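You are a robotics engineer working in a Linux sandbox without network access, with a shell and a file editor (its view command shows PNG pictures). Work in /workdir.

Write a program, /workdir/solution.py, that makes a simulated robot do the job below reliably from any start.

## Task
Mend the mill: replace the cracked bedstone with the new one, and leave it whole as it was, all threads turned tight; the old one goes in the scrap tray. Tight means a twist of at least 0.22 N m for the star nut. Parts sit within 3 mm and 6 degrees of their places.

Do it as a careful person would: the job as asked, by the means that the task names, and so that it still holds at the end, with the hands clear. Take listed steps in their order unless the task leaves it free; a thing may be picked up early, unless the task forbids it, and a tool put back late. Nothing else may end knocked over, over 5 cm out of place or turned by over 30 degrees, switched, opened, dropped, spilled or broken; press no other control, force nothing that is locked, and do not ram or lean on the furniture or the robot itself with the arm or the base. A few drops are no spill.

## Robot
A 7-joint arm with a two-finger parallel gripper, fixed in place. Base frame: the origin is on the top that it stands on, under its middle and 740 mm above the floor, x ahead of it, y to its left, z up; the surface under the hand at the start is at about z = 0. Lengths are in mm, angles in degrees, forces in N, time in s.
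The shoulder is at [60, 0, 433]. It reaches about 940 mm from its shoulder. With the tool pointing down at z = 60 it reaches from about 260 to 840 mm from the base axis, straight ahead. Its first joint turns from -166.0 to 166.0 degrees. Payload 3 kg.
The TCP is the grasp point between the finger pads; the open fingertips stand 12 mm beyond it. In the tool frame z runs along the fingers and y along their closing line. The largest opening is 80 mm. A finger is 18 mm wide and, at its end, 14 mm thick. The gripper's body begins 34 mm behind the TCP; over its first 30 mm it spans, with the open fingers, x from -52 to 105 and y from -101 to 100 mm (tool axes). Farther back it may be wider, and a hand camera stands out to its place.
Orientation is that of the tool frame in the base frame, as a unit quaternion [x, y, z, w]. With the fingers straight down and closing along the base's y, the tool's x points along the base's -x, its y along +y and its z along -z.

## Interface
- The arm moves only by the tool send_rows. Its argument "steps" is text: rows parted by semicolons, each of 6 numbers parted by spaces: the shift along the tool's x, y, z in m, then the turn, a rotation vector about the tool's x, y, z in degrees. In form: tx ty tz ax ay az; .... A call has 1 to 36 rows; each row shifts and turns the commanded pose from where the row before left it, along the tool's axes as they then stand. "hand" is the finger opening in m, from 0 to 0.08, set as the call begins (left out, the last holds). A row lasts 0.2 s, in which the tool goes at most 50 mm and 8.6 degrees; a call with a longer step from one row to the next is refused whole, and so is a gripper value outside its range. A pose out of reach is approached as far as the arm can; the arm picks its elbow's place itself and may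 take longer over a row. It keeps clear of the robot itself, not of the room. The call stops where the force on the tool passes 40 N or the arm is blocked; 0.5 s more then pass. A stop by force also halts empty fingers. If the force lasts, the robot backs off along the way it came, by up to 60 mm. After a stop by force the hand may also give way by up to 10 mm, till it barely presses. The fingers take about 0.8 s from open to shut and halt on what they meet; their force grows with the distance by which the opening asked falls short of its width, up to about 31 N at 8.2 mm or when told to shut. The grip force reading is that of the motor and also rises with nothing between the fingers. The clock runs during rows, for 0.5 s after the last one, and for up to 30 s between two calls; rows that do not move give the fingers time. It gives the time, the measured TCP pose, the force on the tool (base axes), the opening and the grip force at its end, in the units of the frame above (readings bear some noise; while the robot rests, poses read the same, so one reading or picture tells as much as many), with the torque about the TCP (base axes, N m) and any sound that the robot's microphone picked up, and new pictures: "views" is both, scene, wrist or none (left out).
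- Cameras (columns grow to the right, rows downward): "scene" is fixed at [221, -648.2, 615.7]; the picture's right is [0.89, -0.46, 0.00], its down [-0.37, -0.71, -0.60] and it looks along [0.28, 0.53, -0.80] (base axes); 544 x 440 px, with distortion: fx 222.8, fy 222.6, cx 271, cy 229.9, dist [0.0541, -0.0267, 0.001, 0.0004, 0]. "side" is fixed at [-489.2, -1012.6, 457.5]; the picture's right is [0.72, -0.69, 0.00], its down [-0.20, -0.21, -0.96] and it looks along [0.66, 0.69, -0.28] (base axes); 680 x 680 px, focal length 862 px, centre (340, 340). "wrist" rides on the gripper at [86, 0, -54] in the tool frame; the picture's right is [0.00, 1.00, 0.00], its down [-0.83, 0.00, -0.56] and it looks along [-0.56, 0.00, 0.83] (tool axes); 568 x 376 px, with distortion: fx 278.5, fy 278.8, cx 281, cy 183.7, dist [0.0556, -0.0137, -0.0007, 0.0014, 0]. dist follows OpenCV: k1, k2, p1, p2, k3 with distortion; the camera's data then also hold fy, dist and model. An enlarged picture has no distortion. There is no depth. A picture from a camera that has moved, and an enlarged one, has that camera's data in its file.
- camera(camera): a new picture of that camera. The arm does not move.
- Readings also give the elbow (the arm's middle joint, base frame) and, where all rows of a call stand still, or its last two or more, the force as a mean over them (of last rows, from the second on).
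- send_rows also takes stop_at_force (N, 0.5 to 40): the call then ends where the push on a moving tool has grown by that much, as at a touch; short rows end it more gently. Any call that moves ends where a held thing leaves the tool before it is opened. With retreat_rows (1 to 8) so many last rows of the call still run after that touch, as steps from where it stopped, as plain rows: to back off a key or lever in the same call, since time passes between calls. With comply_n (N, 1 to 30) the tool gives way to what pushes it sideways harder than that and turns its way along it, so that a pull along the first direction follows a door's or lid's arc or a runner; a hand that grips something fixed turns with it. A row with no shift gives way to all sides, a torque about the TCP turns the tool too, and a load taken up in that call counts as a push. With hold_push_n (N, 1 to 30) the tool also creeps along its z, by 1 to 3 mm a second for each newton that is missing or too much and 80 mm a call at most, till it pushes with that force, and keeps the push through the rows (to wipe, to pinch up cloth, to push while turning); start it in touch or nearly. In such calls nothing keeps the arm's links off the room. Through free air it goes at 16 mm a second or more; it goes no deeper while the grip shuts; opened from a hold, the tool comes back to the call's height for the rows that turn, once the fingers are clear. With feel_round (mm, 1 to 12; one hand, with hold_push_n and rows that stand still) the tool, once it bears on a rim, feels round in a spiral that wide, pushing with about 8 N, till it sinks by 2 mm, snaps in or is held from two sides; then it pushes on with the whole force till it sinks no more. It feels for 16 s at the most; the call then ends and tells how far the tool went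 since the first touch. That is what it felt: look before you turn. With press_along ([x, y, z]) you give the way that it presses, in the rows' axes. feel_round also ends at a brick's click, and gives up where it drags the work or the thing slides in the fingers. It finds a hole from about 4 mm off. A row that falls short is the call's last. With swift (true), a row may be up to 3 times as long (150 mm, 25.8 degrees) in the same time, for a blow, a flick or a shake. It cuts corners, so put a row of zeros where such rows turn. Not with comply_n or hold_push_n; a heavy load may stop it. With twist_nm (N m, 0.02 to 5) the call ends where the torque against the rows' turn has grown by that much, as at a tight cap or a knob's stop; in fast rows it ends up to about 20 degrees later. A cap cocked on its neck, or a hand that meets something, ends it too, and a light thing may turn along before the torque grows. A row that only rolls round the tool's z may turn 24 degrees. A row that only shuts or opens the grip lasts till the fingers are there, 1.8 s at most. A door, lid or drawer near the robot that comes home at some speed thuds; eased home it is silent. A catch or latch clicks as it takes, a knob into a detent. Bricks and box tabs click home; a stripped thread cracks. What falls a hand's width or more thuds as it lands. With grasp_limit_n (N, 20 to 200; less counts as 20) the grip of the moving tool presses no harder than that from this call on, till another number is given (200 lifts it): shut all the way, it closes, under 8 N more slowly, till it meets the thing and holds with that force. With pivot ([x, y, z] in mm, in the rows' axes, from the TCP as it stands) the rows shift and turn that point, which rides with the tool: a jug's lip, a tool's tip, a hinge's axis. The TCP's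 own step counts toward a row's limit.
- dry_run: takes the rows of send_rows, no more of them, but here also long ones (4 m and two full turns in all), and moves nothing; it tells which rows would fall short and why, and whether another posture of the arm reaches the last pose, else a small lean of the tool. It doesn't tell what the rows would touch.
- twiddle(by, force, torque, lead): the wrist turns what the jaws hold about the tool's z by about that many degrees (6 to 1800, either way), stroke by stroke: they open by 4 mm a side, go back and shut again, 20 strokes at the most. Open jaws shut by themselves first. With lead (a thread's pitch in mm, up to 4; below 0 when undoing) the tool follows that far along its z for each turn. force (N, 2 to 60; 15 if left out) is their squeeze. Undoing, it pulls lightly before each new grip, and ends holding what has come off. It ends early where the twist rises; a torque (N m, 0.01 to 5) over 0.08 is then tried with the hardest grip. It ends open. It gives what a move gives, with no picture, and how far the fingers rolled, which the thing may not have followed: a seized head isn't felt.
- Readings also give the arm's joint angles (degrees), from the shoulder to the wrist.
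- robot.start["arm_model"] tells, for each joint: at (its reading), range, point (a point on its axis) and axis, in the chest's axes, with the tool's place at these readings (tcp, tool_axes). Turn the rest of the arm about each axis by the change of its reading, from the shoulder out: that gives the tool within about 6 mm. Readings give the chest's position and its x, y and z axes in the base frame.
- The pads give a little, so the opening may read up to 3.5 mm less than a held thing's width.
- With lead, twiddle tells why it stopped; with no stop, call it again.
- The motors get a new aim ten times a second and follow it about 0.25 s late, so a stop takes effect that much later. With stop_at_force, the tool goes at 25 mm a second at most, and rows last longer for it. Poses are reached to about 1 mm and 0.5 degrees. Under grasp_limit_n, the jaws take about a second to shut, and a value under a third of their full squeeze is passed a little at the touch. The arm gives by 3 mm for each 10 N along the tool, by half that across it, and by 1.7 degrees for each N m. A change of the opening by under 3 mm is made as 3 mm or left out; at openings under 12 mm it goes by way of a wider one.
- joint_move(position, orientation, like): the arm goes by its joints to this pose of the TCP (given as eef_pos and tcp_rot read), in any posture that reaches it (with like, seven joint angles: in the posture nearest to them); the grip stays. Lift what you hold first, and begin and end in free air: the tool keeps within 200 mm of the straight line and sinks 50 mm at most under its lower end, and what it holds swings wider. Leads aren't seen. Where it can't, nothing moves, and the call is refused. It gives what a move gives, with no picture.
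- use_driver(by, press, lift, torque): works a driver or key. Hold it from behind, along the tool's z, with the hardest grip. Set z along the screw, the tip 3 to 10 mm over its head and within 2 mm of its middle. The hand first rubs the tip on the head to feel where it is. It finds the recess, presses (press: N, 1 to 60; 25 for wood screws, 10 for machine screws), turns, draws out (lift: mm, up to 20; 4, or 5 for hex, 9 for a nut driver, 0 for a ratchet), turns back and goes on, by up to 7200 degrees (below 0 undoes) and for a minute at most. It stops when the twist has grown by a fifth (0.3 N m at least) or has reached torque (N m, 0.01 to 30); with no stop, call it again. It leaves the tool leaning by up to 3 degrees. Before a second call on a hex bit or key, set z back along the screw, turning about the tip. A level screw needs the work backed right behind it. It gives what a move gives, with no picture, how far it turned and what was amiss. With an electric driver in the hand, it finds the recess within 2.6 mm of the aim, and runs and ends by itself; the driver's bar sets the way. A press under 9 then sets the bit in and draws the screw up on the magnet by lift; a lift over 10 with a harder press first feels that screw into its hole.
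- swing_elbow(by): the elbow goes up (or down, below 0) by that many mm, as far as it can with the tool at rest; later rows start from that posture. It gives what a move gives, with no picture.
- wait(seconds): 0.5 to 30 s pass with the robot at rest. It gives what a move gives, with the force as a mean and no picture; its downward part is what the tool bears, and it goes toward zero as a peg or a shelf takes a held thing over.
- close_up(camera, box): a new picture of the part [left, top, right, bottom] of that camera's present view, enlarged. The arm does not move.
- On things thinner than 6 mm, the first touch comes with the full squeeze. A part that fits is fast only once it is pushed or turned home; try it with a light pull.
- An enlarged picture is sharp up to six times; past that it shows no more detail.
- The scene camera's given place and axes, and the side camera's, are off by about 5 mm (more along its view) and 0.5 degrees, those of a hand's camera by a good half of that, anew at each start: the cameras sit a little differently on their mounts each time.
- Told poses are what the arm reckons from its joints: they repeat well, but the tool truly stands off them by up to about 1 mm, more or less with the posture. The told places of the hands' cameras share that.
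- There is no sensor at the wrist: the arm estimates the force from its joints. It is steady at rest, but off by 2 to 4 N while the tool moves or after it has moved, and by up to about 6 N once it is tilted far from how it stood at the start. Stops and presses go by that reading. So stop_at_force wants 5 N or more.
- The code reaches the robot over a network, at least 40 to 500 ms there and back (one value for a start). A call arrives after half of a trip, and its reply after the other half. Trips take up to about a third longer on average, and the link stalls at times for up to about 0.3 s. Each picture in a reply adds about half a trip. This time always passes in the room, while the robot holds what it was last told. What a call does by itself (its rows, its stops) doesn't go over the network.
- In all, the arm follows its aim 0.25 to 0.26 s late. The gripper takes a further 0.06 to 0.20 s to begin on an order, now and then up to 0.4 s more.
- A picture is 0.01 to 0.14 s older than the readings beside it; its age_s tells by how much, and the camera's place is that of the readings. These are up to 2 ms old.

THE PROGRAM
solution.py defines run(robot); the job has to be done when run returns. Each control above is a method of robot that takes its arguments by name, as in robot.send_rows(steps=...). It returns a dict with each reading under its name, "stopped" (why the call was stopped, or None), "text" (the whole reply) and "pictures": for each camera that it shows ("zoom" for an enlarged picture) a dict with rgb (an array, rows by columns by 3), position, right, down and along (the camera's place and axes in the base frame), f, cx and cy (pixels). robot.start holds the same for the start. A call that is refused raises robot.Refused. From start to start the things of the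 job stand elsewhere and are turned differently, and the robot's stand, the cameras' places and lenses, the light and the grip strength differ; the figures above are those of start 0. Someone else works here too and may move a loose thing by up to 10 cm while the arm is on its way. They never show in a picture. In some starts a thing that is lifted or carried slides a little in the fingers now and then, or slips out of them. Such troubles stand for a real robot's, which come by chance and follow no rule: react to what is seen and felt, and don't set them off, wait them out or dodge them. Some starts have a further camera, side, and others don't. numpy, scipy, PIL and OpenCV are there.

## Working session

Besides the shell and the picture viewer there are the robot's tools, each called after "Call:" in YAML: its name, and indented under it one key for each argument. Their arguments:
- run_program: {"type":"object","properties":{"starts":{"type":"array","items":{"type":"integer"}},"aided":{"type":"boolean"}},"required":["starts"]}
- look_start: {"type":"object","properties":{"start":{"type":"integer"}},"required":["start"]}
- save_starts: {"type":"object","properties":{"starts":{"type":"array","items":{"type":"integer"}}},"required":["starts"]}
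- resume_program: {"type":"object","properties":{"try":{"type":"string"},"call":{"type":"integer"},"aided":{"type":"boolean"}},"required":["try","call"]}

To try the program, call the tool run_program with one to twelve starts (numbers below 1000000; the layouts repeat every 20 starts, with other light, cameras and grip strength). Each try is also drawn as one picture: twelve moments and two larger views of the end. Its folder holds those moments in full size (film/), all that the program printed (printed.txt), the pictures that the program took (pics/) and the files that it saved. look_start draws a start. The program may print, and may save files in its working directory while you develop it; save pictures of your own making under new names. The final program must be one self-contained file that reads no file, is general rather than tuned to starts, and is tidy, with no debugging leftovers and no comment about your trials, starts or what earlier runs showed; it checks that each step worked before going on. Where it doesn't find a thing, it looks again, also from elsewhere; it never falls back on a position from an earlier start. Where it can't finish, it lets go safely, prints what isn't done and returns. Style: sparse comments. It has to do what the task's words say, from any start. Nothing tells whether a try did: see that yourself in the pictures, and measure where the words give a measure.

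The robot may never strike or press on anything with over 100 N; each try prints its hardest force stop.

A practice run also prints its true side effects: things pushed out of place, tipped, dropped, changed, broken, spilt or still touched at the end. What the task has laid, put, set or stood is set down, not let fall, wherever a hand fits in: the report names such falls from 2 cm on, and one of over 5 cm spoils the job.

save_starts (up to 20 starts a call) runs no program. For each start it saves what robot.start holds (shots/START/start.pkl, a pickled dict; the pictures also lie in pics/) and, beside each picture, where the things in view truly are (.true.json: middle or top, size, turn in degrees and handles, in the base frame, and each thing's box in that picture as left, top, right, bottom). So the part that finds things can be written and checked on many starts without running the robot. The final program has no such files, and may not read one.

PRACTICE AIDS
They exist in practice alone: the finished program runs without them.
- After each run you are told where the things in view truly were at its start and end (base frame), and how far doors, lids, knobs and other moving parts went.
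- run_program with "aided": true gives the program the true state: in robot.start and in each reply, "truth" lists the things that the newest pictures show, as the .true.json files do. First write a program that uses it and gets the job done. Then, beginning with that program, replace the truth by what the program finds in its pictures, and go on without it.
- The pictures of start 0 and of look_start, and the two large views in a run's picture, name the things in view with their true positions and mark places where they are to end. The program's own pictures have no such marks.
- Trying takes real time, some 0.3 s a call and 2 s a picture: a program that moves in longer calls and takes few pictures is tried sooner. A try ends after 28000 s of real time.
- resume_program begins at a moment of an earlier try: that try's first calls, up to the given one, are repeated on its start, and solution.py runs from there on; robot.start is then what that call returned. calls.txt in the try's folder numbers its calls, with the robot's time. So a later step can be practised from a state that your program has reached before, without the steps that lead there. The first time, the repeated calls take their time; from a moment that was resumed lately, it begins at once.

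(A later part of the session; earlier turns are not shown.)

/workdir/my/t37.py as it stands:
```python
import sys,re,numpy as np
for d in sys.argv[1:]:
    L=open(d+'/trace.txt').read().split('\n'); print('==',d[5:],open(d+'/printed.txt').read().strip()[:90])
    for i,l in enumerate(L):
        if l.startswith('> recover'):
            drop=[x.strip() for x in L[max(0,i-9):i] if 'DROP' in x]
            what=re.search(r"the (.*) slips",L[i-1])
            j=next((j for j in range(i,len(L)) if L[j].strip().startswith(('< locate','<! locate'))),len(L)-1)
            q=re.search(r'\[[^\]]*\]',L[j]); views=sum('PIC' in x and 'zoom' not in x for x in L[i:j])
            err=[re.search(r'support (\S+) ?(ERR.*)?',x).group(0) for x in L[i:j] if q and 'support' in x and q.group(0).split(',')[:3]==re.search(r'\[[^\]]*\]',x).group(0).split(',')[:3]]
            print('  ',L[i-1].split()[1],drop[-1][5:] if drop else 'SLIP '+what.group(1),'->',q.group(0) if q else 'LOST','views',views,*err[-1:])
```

```bash
cd /workdir; python my/t37.py runs/042_* | cut -c1-180; f=runs/042_start252/trace.txt;  n=$(grep -n "DROP cracked" $f | cut -d: -f1); sed -n "$n,\$p" $f | grep -v "s views\|PIC\|s step" | cut -c1-170 | head -60
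```

```text
== 042_start250 The mill is mended.
   take_off collar [648.6,32.0,225.0,-32.3,0.0] d 195 -> [653.6,26.0,14.5,-37.0,0.0,0.0] views 1 support 0.96 ERR [0.6,1.0,0.0] yaw -3.0 true tilt 0
   take_off runner stone [494.9,28.3,225.0,-53.6,45.0] d 130 -> [487.9,18.0,20.0,40.9,0.0,0.0] views 1 support 0.87 ERR [0.9,1.0,-0.0] yaw -0.1 true tilt 0
   scrap cracked bedstone [698.4,134.4,225.0,172.7,35.0] d 200 -> [625.8,163.3,20.0,277.7,0.0,0.0] views 1 support 0.97 
== 042_start251 Stopped: the crank is nowhere to be seen. Not done: taking off the crank, taking off the h
   take_off star nut [512.7,89.7,225.0,-35.3,0.0] d 202 -> [512.5,89.5,15.0,-36.5,0.0,0.0] views 1 support 0.76 ERR [0.5,0.5,0.0] yaw 1.5 true tilt 0
   take_off crank [515.5,119.0,258.0,-27.4,21.3] d 188 -> LOST views 9
== 042_start252 Traceback (most recent call last):
  File "<frozen runpy>", line 203, in _run_module_as_ma
   take_off collar [730.2,-160.9,195.3,-44.9,0.0] d 318 -> [729.9,-159.2,14.5,-44.9,0.0,0.0] views 1 support 0.95 ERR [-0.1,-0.2,-0.0] yaw 0.1 true tilt 0
   take_off crank [588.0,35.8,258.0,-56.4,21.9] d 91 -> [750.4,-39.8,11.7,-86.7,90.0,-90.0] views 1 support 0.63 ERR [-0.4,0.0,0.7] yaw -0.7 true tilt 90
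   take_off runner stone [500.1,58.3,210.4,-89.9,45.0] d 0 -> [351.8,-87.1,20.0,28.3,0.0,0.0] views 3 support 0.79 ERR [0.8,-0.1,0.0] yaw 0.3 true tilt 0
   refit SLIP crank -> [675.9,120.2,11.7,-315.1,90.0,-90.0] views 1 support 0.72 ERR [0.7,0.6,0.7] yaw -0.1 true tilt 90
== 042_start253 The mill is mended.
   take_off SLIP star nut -> [403.9,162.8,15.0,1.9,0.0,0.0] views 1 support 0.74 ERR [-0.1,1.8,0.0] yaw 1.9 true tilt 0
   refit SLIP crank -> [465.1,566.5,54.3,1.9,35.0,0.0] views 1 support 0.73 ERR [-0.8,2.2,-0.0] yaw -0.1 true tilt 35
== 042_start254 Stopped: a step fails again and again. Not done: fitting the crank, fitting the collar, fi
   take_off SLIP star nut -> [601.4,370.8,4.6,-4.2,180.0,0.0] views 5 support 0.78 ERR [-0.6,1.8,-0.4] yaw 0.8 true tilt 180
   take_off collar [445.0,121.2,225.0,-12.3,0.0] d 96 -> [459.2,122.2,14.5,-16.2,0.0,0.0] views 2 support 0.94 ERR [-0.8,0.2,0.0] yaw 0.8 true tilt 0
   take_off crank [470.4,132.5,258.0,-15.9,12.2] d 123 -> [539.0,124.6,54.3,-116.1,35.0,0.0] views 2 support 0.80 ERR [-1.3,0.7,-0.0] yaw -0.1 true tilt 35
   take_off hopper [721.4,-132.3,281.0,-43.8,0.0] d 442 -> [723.7,-133.0,86.0,-44.9,0.0,0.0] views 1 support 0.95 ERR [0.7,-0.0,0.0] yaw -0.9 true tilt 0
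   take_off runner stone [400.2,-82.3,182.7,-89.9,45.0] d 197 -> [403.5,-81.3,20.0,0.3,0.0,0.0] views 1 support 0.86 ERR [0.5,0.7,0.0] yaw 0.3 true tilt 0
   scrap cracked bedstone [552.4,6.7,225.0,-119.6,34.7] d 226 -> [570.8,8.4,20.0,-19.7,0.0,0.0] views 1 support 0.88 ERR [0.8,0.4,-4.0] yaw -0.7 true tilt 0
   refit new bedstone [681.8,152.3,225.0,-5.6,0.0] d 335 -> [686.1,156.0,20.0,-9.1,0.0,0.0] views 1 support 0.96 ERR [0.1,1.0,0.0] yaw -0.1 true tilt 0
   refit crank [476.5,122.3,258.0,-77.7,23.4] d 127 -> [603.7,109.2,11.7,-128.7,90.0,-90.0] views 4 support 0.67 ERR [-0.1,1.8,0.7] yaw -0.7 true tilt 90
== 042_start255 Stopped: the fingers do not get round the cracked bedstone. Not done: scrapping the cracke
   scrap cracked bedstone [699.3,140.4,225.0,184.2,34.6] d 250 -> [766.0,148.9,20.0,319.4,0.0,0.0] views 1 support 0.91 ERR [1.0,-0.1,-4.0] yaw 0.4 true tilt 180
== 042_start256 The mill is mended.
   take_off star nut [395.4,-183.9,225.0,-23.6,0.0] d 141 -> [395.3,-177.3,15.0,-23.4,0.0,0.0] views 1 support 0.75 ERR [1.3,-0.3,0.0] yaw 0.6 true tilt 0
   refit new bedstone [479.9,-317.0,225.0,-130.4,45.0] d 44 -> [344.9,-382.6,20.0,-2.0,0.0,0.0] views 3 support 0.94 ERR [0.9,-0.6,0.0] yaw 0.0 true tilt 0
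   refit SLIP hopper -> [378.1,-613.1,86.0,-90.3,0.0,0.0] views 1 support 0.97 ERR [1.1,-0.1,0.0] yaw -6.3 true tilt 0
   refit crank [551.0,-469.4,217.4,-89.6,35.0] d 198 -> [551.7,-468.1,54.3,-89.9,35.0,0.0] views 1 support 0.72 ERR [0.7,-1.2,-0.0] yaw 0.1 true tilt 35
== 042_start257 Stopped: the fingers do not get round the runner stone. Not done: fitting the runner stone
   take_off collar [481.3,-332.8,225.0,-83.4,0.0] d 272 -> [473.9,-335.2,14.5,-87.3,0.0,0.0] views 2 support 0.70 ERR [-0.1,-0.2,0.0] yaw -0.3 true tilt 0
   scrap cracked bedstone [635.7,-296.9,217.6,89.8,33.0] d 310 -> [641.7,-299.0,20.0,154.7,0.0,0.0] views 1 support 0.89 ERR [1.7,0.0,-4.0] yaw -0.3 true tilt 0
   refit new bedstone [567.3,-166.2,225.0,-91.3,45.0] d 170 -> [560.8,-162.2,20.0,-19.3,0.0,0.0] views 1 support 0.95 ERR [0.8,0.8,-0.0] yaw -0.3 true tilt 0
== 042_start258 Stopped: the collar is nowhere to be seen. Not done: fitting the collar, fitting the star 
   take_off runner stone [398.5,-240.4,225.0,-122.2,45.0] d 46 -> [301.1,-560.6,28.0,-164.7,90.0,0.0] views 6 support 0.63 ERR [0.7,-0.7,0.0] yaw 2.3 true tilt 90
   scrap cracked bedstone [569.4,-364.7,225.0,36.8,35.8] d 211 -> [576.7,-367.5,20.0,132.1,0.0,0.0] views 1 support 0.96 ERR [0.7,-0.5,0.0] yaw 0.1 true tilt 0
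   refit runner stone [392.9,-243.4,225.0,-131.8,45.0] d 52 -> [286.0,-352.6,-2.7,-64.1,180.0,0.0] views 3 support 0.67 ERR [1.0,0.4,-0.7] yaw -23.1 true tilt 180
   refit crank [442.5,-253.7,258.0,-58.3,5.2] d 49 -> [546.9,-284.3,11.7,-57.2,90.0,-90.0] views 3 support 0.69 ERR [0.1,-0.9,0.7] yaw -0.2 true tilt 90
   refit collar [437.1,-234.3,225.0,-55.4,0.0] d 29 -> LOST views 11
== 042_start259 The mill is mended.
   take_off star nut [559.5,-32.2,143.6,-45.1,0.0] d 220 -> [559.8,-32.8,15.0,-47.5,0.0,0.0] views 1 support 0.74 ERR [-0.2,0.2,0.0] yaw 0.5 true tilt 0
   take_off collar [609.9,39.6,225.0,-71.1,0.0] d 199 -> [617.6,35.1,14.5,-81.0,0.0,0.0] views 1 support 0.95 ERR [-0.4,0.1,0.0] yaw -10.0 true tilt 0
   take_off crank [679.2,-32.1,258.0,-45.0,34.9] d 298 -> [680.6,-32.8,54.3,-44.3,35.0,0.0] views 1 support 0.71 ERR [-0.2,-0.5,-0.0] yaw -0.3 true tilt 35
   take_off runner stone [439.2,-1.7,157.9,-45.1,45.0] d 160 -> [440.4,-2.0,20.0,44.5,0.0,0.0] views 1 support 0.93 ERR [0.4,0.0,-0.0] yaw -0.5 true tilt 0
   refit new bedstone [583.4,112.3,187.7,-0.1,45.0] d 141 -> [582.6,113.0,20.0,-0.6,0.0,0.0] views 1 support 0.96 ERR [-0.4,0.0,0.0] yaw -0.6 true tilt 0
   refit star nut [459.9,145.5,225.0,0.8,0.0] d 16 -> [773.1,-59.3,4.6,-30.5,180.0,0.0] views 5 support 0.76 ERR [-0.9,0.7,-0.4] yaw -3.5 true tilt 180sed: -e expression #1, char 1: unknown command: ','
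```

```bash
cd /workdir && wc -l src/*.py && cat my/build.sh && ls runs | tail -30
```

```text
  238 src/a_arm.py
   99 src/b_shapes.py
  199 src/c_view.py
  810 src/d_job.py
  380 src/m1.py
   95 src/z_log.py
 1821 total
#!/bin/sh
cd /workdir
if [ "$1" = dev ]; then cat src/a_arm.py src/b_shapes.py src/c_view.py src/d_job.py src/z_log.py > solution.py
else cat src/a_arm.py src/b_shapes.py src/c_view.py src/d_job.py > solution.py; fi
python -m py_compile solution.py && wc -l solution.py; python -m pyflakes solution.py 2>/dev/null | head
037_start215
037_start216
037_start217
037_start218
037_start219
037_start221
037_start223
038_start213
039_start213
040_start213
041_start240
041_start241
041_start242
041_start243
041_start244
041_start245
041_start246
041_start247
041_start248
041_start249
042_start250
042_start251
042_start252
042_start253
042_start254
042_start255
042_start256
042_start257
042_start258
042_start259
```

```bash
cd /workdir && cat src/d_job.py
```

```text
@dataclass(frozen=True, eq=False)
class Thing:
    """`seat` and `rest` are the heights of its grip point, the origin of its shape, on the mill and on the table."""
    name: str
    shape: Shape
    symmetry: float   # the least turn that looks the same; 0 if it is round
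    discs: tuple      # what it takes up on the table: (x, y, radius, height)
    seat: float = 0.0
    rest: float = 0.0
    width: float = 0.0
    lean: float = 0.0
    rest_tilt: float = 0.0
    tumbled: tuple = ()      # how else it may lie after a fall: (height, tilt, twist, how much better than upright that has to fit)
    side_grip: float = 0.0   # how far along its axis it is taken when it lies on its side

    @property
    def depth(self):
        return self.shape.origin[2]

    @property
    def opening(self):
        return min(self.width + 24, 80)


NUT = Thing('star nut', SHAPES['nut'], 60, ((0, 0, 20, 20),), 178.5, 15, 35.7,
            tumbled=((4.6, 180, 0, -0.04), (17.7, 90, 30, 0)), side_grip=4)
COLLAR = Thing('collar', SHAPES['collar'], 0, ((0, 0, 15, 8),), 161.5, 14.5, 29.3)
CRANK = Thing('crank', SHAPES['crank'], 360, ((-25, 0, 18, 30), (0, 0, 20, 65), (35, 0, 16, 50), (75, 0, 18, 40)), 148, 54.3, 22.4,
              rest_tilt=35, tumbled=((11.7, 90, 90, 0), (11.7, 90, -90, 0)), side_grip=-27)
HOPPER = Thing('hopper', SHAPES['hopper'], 0, ((0, 0, 40, 84),), 136, 86, 53.6, tumbled=((40, 90, 0, 0),))
# The spindle is too long for an upright hand to reach the stones.
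RUNNER = Thing('runner stone', SHAPES['runner'], 180, ((0, 0, 28, 18),), 92.5, 20, 55.5, lean=45,
               tumbled=((-2.7, 180, 0, 0.06), (28, 90, 0, 0)))
NEW_STONE = replace(RUNNER, name='new bedstone', shape=SHAPES['stone'], symmetry=90, seat=74.5)
OLD_STONE = replace(NEW_STONE, name='cracked bedstone', shape=SHAPES['old'], tumbled=RUNNER.tumbled[1:])
TRAY_FLOOR = 4.0
TRAY_WALLS = [(x, y, 6, 27) for x, y in lattice(span(56, 8), span(56, 8)) if 56 in (abs(x), abs(y))]
TRAY = Thing('scrap tray', SHAPES['tray'], 90, ((0, 0, 50, TRAY_FLOOR), *TRAY_WALLS))
STACK = (NUT, COLLAR, CRANK, HOPPER, RUNNER)

ROBOT = [(0, 0, 230, 110), (*FIRST_AXIS, 110, 280)]
SPINDLE_TOP = 168.0
NUT_HOME = 169.5
PITCH = 1.5
STROKE = 240
SNUG = 0.33
TIGHT = 0.45
HOVER = 225.0
OVERVIEW = 420.0
LIKELY, SURE, BEYOND_DOUBT = 0.38, 0.5, 0.62
LEAN_UP, LEAN_DOWN = 50.0, -35.0   # as far as the hand can lean close to the table
TAPS = [(0, 0), *((1.3, a) for a in (0, 180, 60, 240, 120, 300)), (0, 0), *((2.5, a) for a in range(0, 360, 36))]


@dataclass
class Hold:
    part: Thing
    offset: np.ndarray   # the part's origin in the tool frame
    lean: float          # the hand's lean with the part upright
    twist: float         # the part's yaw less the hand's
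    tumbled: bool = False

    def hand(self, origin, yaw, tilt=0.0):
        lean = self.lean + tilt
        return np.array([*(origin[:3] - attitude(yaw, lean).apply(self.offset)), yaw, lean])

    def pose(self, arm):
        return np.array([*(arm.position + arm.rotation.apply(self.offset)), arm.aim[3], arm.aim[4] - self.lean, self.twist])


def hand_points(opening):
    points = [(x, s * (opening / 2 + out), z) for x in (-9, 9) for s in (-1, 1) for out, z in ((0, 12), (14, 12), (21, -4), (28, -20))]
    points += [(s * x, y, z) for s in (-1, 1) for x, z in ((20, -34), (26, -70), (30, -100)) for y in np.linspace(-101, 101, 13)]
    points += [(0, y, -34) for y in np.linspace(-101, 101, 13)]
    points += [(x, y, z) for y in (-16, 0, 16) for x, z in ((-52, -42), (-52, -57), (-52, -80), (-36, -42), (45, -62), (60, -62), (75, -61), (97, -47), (110, -67))]
    points += [(*(r * heading(a)), z) for r, z in ((50, -110), (60, -140)) for a in range(0, 360, 20)]
    return np.array(points, float)


def wrist_centres(pose):
    """The centres of balls that fill the wrist and the end of the forearm, for some swings of the elbow."""
    tool, centres = attitude(*pose[3:]).apply(UP), []
    for swing in (-22, 0, 22):
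        root, along, left = forearm(pose, swing)
        hinge = unit(np.cross(along, tool) + 0.2 * left)
        wrist = root + 88 * unit(np.cross(hinge, tool))
        centres += [root, root - 45 * tool, wrist, wrist + 42 * hinge, wrist + 84 * hinge, wrist + 70 * hinge - 90 * along]
    return np.array(centres)


def room(pose, opening, discs):
    """The least distance of the hand and the wrist from upright discs (x, y, radius, height)."""
    discs = discs[np.argsort(np.linalg.norm(discs[:, :2] - pose[:2], axis=1) - discs[:, 2])[:400]]

    def distance(points):
        beside = np.linalg.norm(points[:, None, :2] - discs[:, :2], axis=2) - discs[:, 2]
        above = points[:, 2:] - discs[:, 3]
        return np.where((beside > 0) & (above > 0), np.hypot(beside, above), np.maximum(beside, above)).min()

    return min(distance(attitude(*pose[3:]).apply(hand_points(opening)) + pose[:3]), distance(wrist_centres(pose)) - 53)


def on_side(place):
    return 45 < place[4] < 135


def footprint(thing, place):
    if on_side(place):
        points = placed(place, thing.shape.hull)
        return [(x, y, 7, points[:, 2].max()) for x, y in 10 * np.unique(np.round(points[:, :2] / 10), axis=0)]
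    return [(*(place[:2] + x * heading(place[3]) + y * heading(place[3] + 90)), r, h) for x, y, r, h in thing.discs]


class Job:
    def __init__(self, robot):
        self.robot = robot
        self.arm = Arm(robot)
        self.mount = np.zeros(6)
        self.mill = None
        self.clutter = []
        self.places = {}
        self.hold = None
        self.first_sight = None
        self.nut_home = None
        self.chosen = None
        self.shunned = []

    # The room. The mill's frame has x along the crank and y toward the leaflet behind the mill.
    def at(self, x, y, z):
        return placed(self.mill, [x, y, z])

    def mounted(self, place, within=6):
        return np.linalg.norm(place[:2] - self.mill[:2]) < within

    def known(self, but=(), mill=True):
        discs = []
        if mill:
            own = [(0, 0, 20, 172), (0, 0, 42, 136), (-70, 0, 16, 9), (70, 0, 16, 9)] + [(x, y, 45, 50) for x in (-30, 30) for y in (-30, 30)]
            own += [(45, 0, 16, 147), (74, 0, 14, 179)] if self.mounted(self.places[CRANK]) else []
            discs += [(*self.at(x, y, 0)[:2], r, h) for x, y, r, h in own]
        for thing, place in self.places.items():
            if thing not in but and not self.mounted(place):
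                discs += footprint(thing, place)
        return discs

    def obstacles(self, but=(), mill=True):
        return np.array(ROBOT + self.clutter + self.known(but, mill), float)

    def map_clutter(self, overviews):
        """Takes all else that is not seen to be bare table for an obstacle, the taller the farther it reaches.
        What lies before the table's front edge gets a height below zero."""
        xs, ys = np.arange(-400, 521, 20), np.arange(-460, 401, 20)
        points = placed(self.mill, lattice(xs, ys, [0]))
        free = np.any([view.sample(view.clear * (1 - view.foreign), view.project(points)) > 0.5 for view in overviews], 0)
        for x, y, r, _ in self.known():
            free |= np.hypot(points[:, 0] - x, points[:, 1] - y) < r + 25
        free = free.reshape(len(xs), -1)
        drop = (np.cumsum(free, 1) == 0) & (ys < ys[free.any(0)].min() + 40)
        depth = 20 * cv2.distanceTransform(np.uint8(~free & ~drop), cv2.DIST_L2, 5)
        bulky = cv2.dilate(depth, np.ones((9, 9))) > 70
        heights = np.where(drop, -50, np.minimum(2.5 * depth + 20, np.where(bulky, 280, 60)))
        self.clutter = [(x, y, 14, height) for (x, y, _), height in zip(points[~free.ravel()], heights[~free])]

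    # Moving.
    def route(self, pose):
        arm = self.arm
        z = max(HOVER, SPINDLE_TOP + 27 + self.hold.part.depth) if self.hold else HOVER
        first, last = (within_reach(at_height(p, max(z, p[2]))) for p in (arm.aim, np.asarray(pose, float)))
        middle = (first + last) / 2
        middle[:2] = FIRST_AXIS + (radius(first) + radius(last)) / 2 * heading((azimuth(first) + azimuth(last)) / 2)
        return [at_height(arm.aim, max(arm.aim[2], z - 100)), first, middle, last]

    def travel(self, pose, **options):
        self.go(*self.route(pose), step=25 if self.hold else 40, **options)
        self.arm.lift_elbow()
        if np.abs(self.arm.aim - pose).max() > 0.01:
            self.go(pose, step=25, **options)

    def go(self, *poses, **options):
        arrived = self.arm.go(*poses, **options)
        self.check_grip()
        if not arrived:
            raise OutOfReach('something is in the way of the arm')

    def check_grip(self):
        if self.hold and self.arm.gap < (10 if self.hold.tumbled else self.hold.part.width - 6):
            raise Slipped(f'the {self.hold.part.name} slips out of the fingers')

    def reaches(self, pose):
        failed = any(np.all(np.abs(pose - other) < [25, 25, 25, 20, 6]) for other in self.shunned)
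        return not failed and self.arm.reaches(*self.route(pose), raised(pose, 90), pose)

    def reachable(self, poses):
        self.chosen = None
        for pose in poses:
            if self.reaches(pose):
                self.chosen = pose.copy()
                return pose
        raise OutOfReach('no safe pose is within reach')

    # Seeing.
    def look(self):
        arm = self.arm
        arm.move(views='wrist')
        self.check_grip()
        return View(arm.reply['pictures']['wrist'], arm.position, arm.rotation, arm.gap, self.mount)

    def look_closely(self, view, place, size):
        """An enlarged view of what the last view shows round a place."""
        arm, frame = self.arm, np.array(view.clear.shape[::-1])
        half = frame / 2 * min(view.scale(place) * max(size, 70) / 170, 0.9)
        middle = np.clip(view.project(place[:3] * [1, 1, 0.5]), half, frame - half)
        reply = self.robot.close_up(camera='wrist', box=[int(edge) for edge in (*(middle - half), *(middle + half))])
        return View(reply['pictures']['zoom'], arm.position, arm.rotation, arm.gap, self.mount)

    def look_down_on(self, place, height, turn=0.0):
        """A view from above a place; None if that is out of reach."""
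        pose = within_reach(np.array([*place[:2], height, easy_yaw(place, azimuth(place) + turn), 20]))
        if not self.arm.reaches(*self.route(pose), pose):
            self.arm.unwind()
            if not self.arm.reaches(*self.route(pose), pose):
                return None
        self.travel(pose)
        return self.look()

    def sweep(self):
        yield self.look()
        start = azimuth(self.arm.position)
        self.go(at_height(self.arm.aim, max(self.arm.aim[2], OVERVIEW)), hand=0.08)
        for lean in (10, -10):
            for angle in sorted(range(-90, 91, 30), key=lambda angle: abs(angle - start)):
                pose = np.array([*(FIRST_AXIS + 305 * heading(angle)), OVERVIEW + 30, angle, lean])
                if self.arm.reaches(*self.route(pose)):
                    self.travel(pose)
                    yield self.look()

    def find_mill(self):
        shape = SHAPES['mill']
        for view in self.sweep():
            ahead = np.array([*(view.told[:2] + 230 * heading(self.arm.aim[3])), 0, 0, 0, 0])
            pose, support = search(view, shape, ahead, 450, 90)
            if support < SURE:
                continue
            self.go(at_height(self.arm.aim, max(self.arm.aim[2], OVERVIEW)), hand=0.08)
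            view = self.look_down_on(pose, OVERVIEW)
            if view is None:
                continue
            self.mill, support = fit(view, shape, pose, lattice(span(12, 2), span(12, 2), [0]), [[0, 0, 0]], [3, 3, 0, 2, 0, 0])
            crank, _ = fit(view, CRANK.shape, raised(self.mill, CRANK.seat), lattice(span(4, 1), span(4, 1), [0]),
                           lattice(range(0, 360, 90), [0], [0]), [1, 1, 0, 2, 0, 0])
            if support > SURE:
                self.mill[3] = wrap(self.mill[3] + 90 * round((crank[3] - self.mill[3]) / 90))
                return view
        raise Trouble('the mill is nowhere to be seen')

    def calibrate(self, overviews):
        """Fits the mill's place and the camera's mount together to views from three sides. False if these do not agree."""
        shape, views = SHAPES['mill'], []
        for turn in (-90, 0, 90):
            self.travel([*self.at(0, 0, 250), easy_yaw(self.mill, self.mill[3] + 30, 90) + turn, 0])
            views.append(self.look())
        shifts = lattice(span(16, 1), span(16, 1), [0])
        poses, supports = zip(*(fit(view, shape, self.mill, shifts, [[0, 0, 0]], [3, 3, 0, 1, 0, 0]) for view in views))
        middle = (poses[0] + poses[2]) / 2
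        self.mount[:3] = np.mean([view.told_axes @ (middle - pose)[:3] for view, pose in zip(views, poses)], 0)
        self.mill, self.mount[:] = refine(overviews + views, shape, middle, [4, 4, 0, 2, 0, 0], [2, 2, 2, 0.25, 0.25, 0.25], (7, 5, 3, 2, 2))
        return all(view.support(shape, self.mill)[0] > max(SURE, 0.88 * alone) for view, alone in zip(views, supports))

    def survey(self):
        self.mount[:] = 0
        overviews = [self.find_mill()]
        for x, y in ((200, -60), (150, -220), (-250, -130), (-50, -220)):
            view = self.look_down_on(self.at(x, y, 0), OVERVIEW)
            overviews += [view] if view else []
        if not self.calibrate(overviews[:1] * 2 + overviews[-1:]):
            return False
        for part in (*STACK, OLD_STONE):
            self.places[part] = raised(self.mill, NUT_HOME if part is NUT else part.seat)
        for thing in (TRAY, NEW_STONE):
            self.places[thing] = np.array([*self.at(130, -60, thing.rest), 0, 0, 0])
            place, support = max((self.search(thing, view, self.places[thing], 360) for view in overviews), key=lambda found: found[1])
            if support > SURE:
                self.places[thing] = place
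            else:
                self.find(thing)
        self.map_clutter(overviews)
        return True

    def search(self, thing, view, near, reach, tumbled=()):
        """The best fit on the table, of the thing upright or in one of the other ways to lie."""
        taken = [disc for disc in self.obstacles(but=(thing,)) if disc[3] != TRAY_FLOOR]
        view, fits = view.without(self.known(but=(thing, TRAY))), []
        for height, tilt, twist, toll in ((thing.rest, thing.rest_tilt, 0, 0), *tumbled):
            guess = np.array([*near[:2], height, near[3], tilt, twist])
            symmetry = 360 if on_side(guess) else thing.symmetry
            found, support = search(view, thing.shape, guess, reach, symmetry, taken)
            found[3] = near[3] + wrap(found[3] - near[3], symmetry or 360)
            fits.append((support - toll, found, support))
        return max(fits, key=lambda found: found[0])[1:]

    def find(self, thing):
        """Looks for a thing on the table, first where it was and then all round the mill."""
        near = [(self.places[thing], 260, turn, 140) for turn in (0, 90)]
< truncated lines 306-505 >
...al_grip(NEW_STONE)]
        if part is not NEW_STONE and not self.mounted(self.places[NEW_STONE]):
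            poses += self.grips(NEW_STONE)[:1]
        if part is not RUNNER and self.mounted(self.places[RUNNER]) and self.mounted(self.places[OLD_STONE]):
            poses += islice(self.parking_spots(Hold(RUNNER, np.zeros(3), RUNNER.lean, 0.0)), 1)
        return poses

    def parking_spots(self, hold, next_lean=None):
        """Hand poses that set a held part on free table: near the mill, far from the edge and not beyond the tray."""
        part, later = hold.part, self.needed_later(hold.part)
        nearest = 340 if next_lean is None else 470
        next_lean = part.lean + part.rest_tilt if next_lean is None else next_lean
        spared = [(*self.places[TRAY][:2], 110, 20), *((*pose[:2], 50, 20) for pose in later)]
        discs = np.r_[self.obstacles(but=(part,)), spared]
        spots = lattice(range(-160, 391, 30), range(-340, 51, 30), range(-180, 180, 45))
        origins = placed(self.mill, spots * [1, 1, 0]) + part.rest * UP
        to_edge = np.linalg.norm(origins[:, None, :2] - discs[discs[:, 3] < 0, :2], axis=2).min(1, initial=220)
        ways = np.linspace(self.mill[:2], origins[:, :2], 12)
        over_tray = np.linalg.norm(ways - self.places[TRAY][:2], axis=2).min(0) < 110
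        cramped = np.maximum(nearest - np.linalg.norm(origins[:, :2] - FIRST_AXIS, axis=1), 0)
        order = np.argsort(np.hypot(spots[:, 0], spots[:, 1]) / 60 + np.abs(wrap(spots[:, 2] + 45)) / 60 - to_edge / 20 + 5 * over_tray + cramped / 10)
        for needed, choosy in ((20, True), (6, True), (3, False)):
            for origin, turn, margin in zip(origins[order], spots[order, 2], to_edge[order]):
                if margin < 60 + 3 * needed or not 340 < radius(origin) < (700 if choosy else 760):
                    continue
                yaw = easy_yaw(origin, self.mill[3] + turn)
                own = np.array(footprint(part, np.r_[origin, yaw + hold.twist, 0]))
                space = (np.linalg.norm(own[:, None, :2] - discs[:, :2], axis=2) - own[:, 2:3] - discs[:, 2]).min()
                if space < needed + 10:
                    continue
                poses = hold.hand(origin, yaw, part.rest_tilt), np.array([*origin, yaw, next_lean])
                if choosy and (any(map(awkward, poses)) or any(room(pose, 80, own) < needed for pose in later)):
                    continue
                if all(room(pose, part.opening, discs) > needed for pose in poses):
                    yield poses[0]

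    def stand_up(self):
        """Tips a tumbled part up by quarter turns of the hand, setting it down after each. An upright hand only brings it to more room."""
        arm, part = self.arm, self.hold.part
        lean = arm.aim[4]
        first, last = (LEAN_DOWN, LEAN_UP) if lean < -20 else (LEAN_UP, LEAN_DOWN if lean > 20 else 0)
        spots = self.parking_spots(Hold(part, np.zeros(3), last - part.rest_tilt, 0.0), first)
        pose = self.reachable(spot for spot in spots if self.reaches(np.r_[spot[:4], first]))
        self.travel(raised(pose, 70))
        if lean > 20 and lean - self.hold.lean > 135:
            arm.lower(self.hold.hand(at_height(pose, part.shape.size / 2), pose[3], last - self.hold.lean), beyond=12, force=6)
            self.check_grip()
            self.places[part] = edge = self.hold.pose(arm)
            regrip = np.array([*placed(edge, part.side_grip * UP), pose[3], first])
            self.hold = None
            arm.jaws(arm.gap + 12)
            for stage, rise in zip(np.linspace(arm.aim, regrip, 5)[1:], (2, 3, 2, 0)):
                self.go(raised(stage, rise))
                arm.lift_elbow()
            self.hold = Hold(part, np.zeros(3), first - edge[4], 0.0, True)
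            arm.jaws(0)
            self.go(raised(regrip, 30))
            for stage in np.linspace(arm.aim, raised(pose, 30), 4)[1:]:
                self.go(stage)
                arm.lift_elbow()
        arm.lower(raised(pose, part.side_grip), beyond=part.rest, force=6)
        self.recover()

    def park(self):
        blocked = []
        for _ in range(3):
            pose = self.reachable(p for p in self.parking_spots(self.hold) if all(np.linalg.norm(p[:2] - b) > 90 for b in blocked))
            if self.set_down(pose):
                return
            blocked.append(pose[:2])
        raise Trouble(f'there is no room for the {self.hold.part.name}')

    def in_tray(self):
        tray = self.places[TRAY]
        return np.abs(turned(tray).inv().apply(self.places[OLD_STONE][:3] - tray[:3])[:2]).max() < 34

    def put_in_tray(self):
        tray, discs = self.places[TRAY], self.obstacles(but=(TRAY,))
        # Tilting the stone keeps the leaning hand above the tray's walls.
        tilt = -12 if self.hold.lean > 30 else 0
        origin = raised(tray, OLD_STONE.rest + TRAY_FLOOR - tilt / 2)
        poses = [self.hold.hand(origin, easy_yaw(tray, tray[3] + turn), tilt) for turn in range(0, 360, 15)]
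        poses.sort(key=lambda pose: abs(wrap(pose[3] - tray[3] - 45, 90)) / 5 - min(room(pose, 80, discs), 25) + 12 * awkward(pose))
        if not self.set_down(self.reachable(poses), TRAY_FLOOR):
            self.park()
        if not self.confirm(TRAY, self.look()):
            self.find(TRAY)

    def pass_tip(self, pose):
        """Taps the held part on the spindle's tip, in rings round a pose, till the tip enters its hole."""
        arm, highest = self.arm, 0.0
        for distance, angle in TAPS:
            aim = pose + [*(distance * heading(pose[3] + angle)), 0, 0, 0]
            if highest:
                self.go(raised(arm.aim, 3.5), at_height(aim, arm.aim[2] + 3.5))
            left = arm.lower(aim)
            self.check_grip()
            if left < max(2, highest - 2.5):
                return True
            highest = max(highest, left)
        return False

    def slide_home(self, pose):
        """Slides the held part down the spindle, feeling for the way where it sticks. True once it is seated."""
        arm, part = self.arm, self.hold.part
        for attempt in range(5):
            left = arm.lower(np.array([*arm.aim[:2], pose[2], *arm.aim[3:]]), beyond=10, force=10)
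            self.check_grip()
            if left < 2.8 or part is NUT:
                return True
            if attempt % 2 and left < 14 and part.symmetry > 60:
                arm.press(*(arm.aim + [0, 0, 0, turn, 0] for turn in (5, -5, 0)))
            elif attempt < 4:
                arm.press(feel_round=4)
            self.check_grip()
        return False

    def put_on(self):
        arm, part, yaw = self.arm, self.hold.part, self.mill[3]
        usual = self.usual_grip(part)[3]
        seat, rise = self.at(0, 0, part.seat), SPINDLE_TOP + part.depth - part.seat
        turns = np.arange(0, 360, 180 if self.hold.tumbled else part.symmetry or 45)
        turns = sorted(turns, key=lambda turn: abs(wrap(yaw + turn - self.hold.twist - usual)) + 60 * (turn != 0 and not 0 < part.symmetry < 180))
        poses = [self.hold.hand(seat, easy_yaw(seat, yaw + turn - self.hold.twist)) for turn in turns]
        discs = self.obstacles(but=(part,), mill=False)
        pose = self.reachable(sorted(poses, key=lambda pose: (room(pose, part.opening, discs) < 0, awkward(pose))))
        yaw = pose[3] + self.hold.twist
        self.travel(raised(pose, rise + 25))
        for _ in range(3):
            self.update_hold()
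            pose = self.hold.hand(seat, yaw - self.hold.twist)
            self.go(raised(pose, rise + 8), within=1.2)
            # Fingers low on the crank's sleeve stop at the hopper's rim; sideways ones must back out from under its arm.
            sideways = self.hold.tumbled
            short = 30 if sideways else max(part.seat - 1 - pose[2], 0) * (part is CRANK)
            if self.pass_tip(raised(pose, rise - 4.5)) and self.slide_home(raised(pose, short)):
                self.release()
                self.places[part][:3] = seat
                if sideways:
                    self.go(arm.aim - [*(40 * arm.rotation.apply(UP)), 0, 0], step=4)
                return
            self.lift_off()
        raise Trouble(f'the {part.name} does not go onto the spindle')

    def recover(self):
        """Opens the hand and looks where the part has got to."""
        part, pose = self.hold.part, self.hold.pose(self.arm)
        self.release()
        self.places[part][2] = part.seat if self.mounted(pose) else part.rest
        self.go(at_height(self.arm.aim, max(self.arm.aim[2], HOVER if self.mounted(pose) else 130)), step=20)
        self.locate(part)

    def persist(self, step, *arguments):
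        """Repeats a step, recovering from slips and poses out of reach, until it tells that it has worked."""
        for _ in range(9):
            try:
                if step(*arguments):
                    return
            except Slipped:
                self.recover()
            except OutOfReach:
                self.shunned += [] if self.chosen is None else [self.chosen]
                self.arm.unwind()
        raise Trouble('a step fails again and again')

    # The nut is turned in strokes: open, roll back, shut, roll.
    def stroke(self, yaw, height, way, **options):
        arm = self.arm
        arm.jaws(50)
        self.go([*self.at(0, 0, height), arm.aim[3], 0], [*self.at(0, 0, height), yaw, 0])
        arm.jaws(0)
        if abs(arm.gap - NUT.width) > 6:
            raise Trouble('the fingers miss the star nut')
        return arm.move([*self.at(0, 0, height + way * PITCH * STROKE / 360), yaw + way * STROKE, 0], **options)

    def reach_nut(self, turn):
        """Brings the open fingers round the seated nut, square to its lobes. Gives the nut's height."""
        nut = self.see_on_spindle(NUT)
        if nut is None:
            raise Trouble('the star nut is not on the spindle')
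        yaw = easy_yaw(self.mill, nut[3], 60) + turn
        self.travel([*self.at(0, 0, 200), yaw, 0], hand=0.06, within=1.2)
        if self.arm.lower([*self.at(0, 0, NUT_HOME), yaw, 0]) > 3.5:
            raise Trouble('the fingers do not get round the star nut')
        return nut[2]

    def unscrew(self):
        arm = self.arm
        self.nut_home = self.reach_nut(-STROKE / 2)
        yaw = arm.aim[3]
        for count in range(18):
            height = min(NUT_HOME + count * PITCH * STROKE / 360, NUT.seat)
            self.stroke(yaw, height, 1)
            if height >= NUT.seat:
                self.places[NUT] = np.array([*arm.position, arm.aim[3], 0, 0])
                self.grasp(NUT)
                free = arm.move(raised(arm.aim, 10), step=2.5, stop_at_force=8)
                self.check_grip()
                if free:
                    self.lift_off()
                    return
                self.hold = None
        raise Trouble('the star nut does not come off')

    def screw_on(self):
        arm = self.arm
        yaw = easy_yaw(self.mill, arm.aim[3], 60) + STROKE / 2
        for count in range(7):
            if not self.stroke(yaw, NUT.seat - count * PITCH * STROKE / 360, -1, twist_nm=0.6):
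                break
        for _ in range(4):
            if 'torque asked for' in arm.twiddle(by=720, force=20, lead=PITCH, torque=SNUG):
                break
        arm.jaws(50)
        self.go([*arm.aim[:3], easy_yaw(self.mill, self.mill[3]), 0])
        return True

    def twist_at(self, yaw):
        self.arm.move([*self.arm.aim[:3], yaw, 0], pause=2)
        return self.arm.reply['wrist_torque'][2]

    def tighten(self):
        """Turns the nut by single degrees until the mean twist is well over that of the free wrist."""
        arm = self.arm
        if abs(self.reach_nut(8) - self.nut_home) > 1.5:
            raise Trouble('the star nut does not go home')
        yaw = arm.aim[3] - 8
        twists = [np.mean([self.twist_at(yaw + turn) for turn in (4, 2, 1, 0)])] * 6
        arm.jaws(0)
        while np.mean(twists[-6:]) - twists[0] < TIGHT and len(twists) < 50:
            twists.append(self.twist_at(arm.aim[3] - 1))
        arm.jaws(50)
        self.go(at_height(arm.aim, HOVER))
        return np.mean(twists[-6:]) - twists[0] >= TIGHT

    # The steps of the job; each tells whether it has worked.
    def take_off(self, part):
        if self.mounted(self.places[part]):
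            if part is NUT and not self.hold and self.places[NUT][2] < NUT.seat - 4:
                self.unscrew()
            else:
                self.pick(part)
            self.park()
        return not self.mounted(self.places[part])

    def scrap(self):
        """A stone that has slipped into the tray is laid down anew, if the hand fits round it."""
        if not self.hold and self.in_tray() and not any(map(self.reaches, self.grips(OLD_STONE))):
            return True
        self.pick(OLD_STONE)
        if self.hold.tumbled:
            self.stand_up()
            return False
        self.put_in_tray()
        return self.in_tray()

    def refit(self, part):
        self.pick(part)
        tumbled = self.hold.tumbled
        if tumbled and (part is not CRANK or abs(self.arm.aim[4]) < 20):
            self.stand_up()
            return False
        if part.lean and self.hold.lean < part.lean - 20:
            self.park()
            return False
        self.put_on()
        self.go(at_height(self.arm.aim, HOVER), step=25)
        self.locate(part)
        place = self.places[part]
        askew = wrap(place[3] - self.mill[3], part.symmetry) if part.symmetry > 60 else 0
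        return self.mounted(place) and place[2] == part.seat and abs(askew) < 3.5 and not tumbled

    def steps(self):
        return [('looking the mill over', self.survey),
                *((f'taking off the {part.name}', self.take_off, part) for part in STACK),
                ('scrapping the cracked bedstone', self.scrap),
                *((f'fitting the {part.name}', self.refit, part) for part in (NEW_STONE, *STACK[::-1])),
                ('screwing the star nut down', self.screw_on),
                ('tightening the star nut', self.tighten)]

    def let_go(self):
        arm = self.arm
        with suppress(Trouble, self.robot.Refused):
            if self.hold:
                self.lift_off()
                self.park()
        with suppress(Trouble, self.robot.Refused):
            if self.hold and arm.gap > 10:
                arm.lower(at_height(arm.aim, 15))
            self.hold = None
            arm.jaws(arm.gap + 20)
            arm.move(at_height(arm.aim, max(arm.aim[2], HOVER + 50)), stop_at_force=20)


def run(robot):
    job = Job(robot)
    steps = job.steps()
    for index, (_, *step) in enumerate(steps):
        try:
            job.persist(*step)
        except (Trouble, robot.Refused) as trouble:
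            job.let_go()
            print(f'Stopped: {trouble}. Not done: {", ".join(name for name, *_ in steps[index:])}.')
            return
    job.arm.move(raised(job.arm.aim, 80))
    print('The mill is mended.')
```

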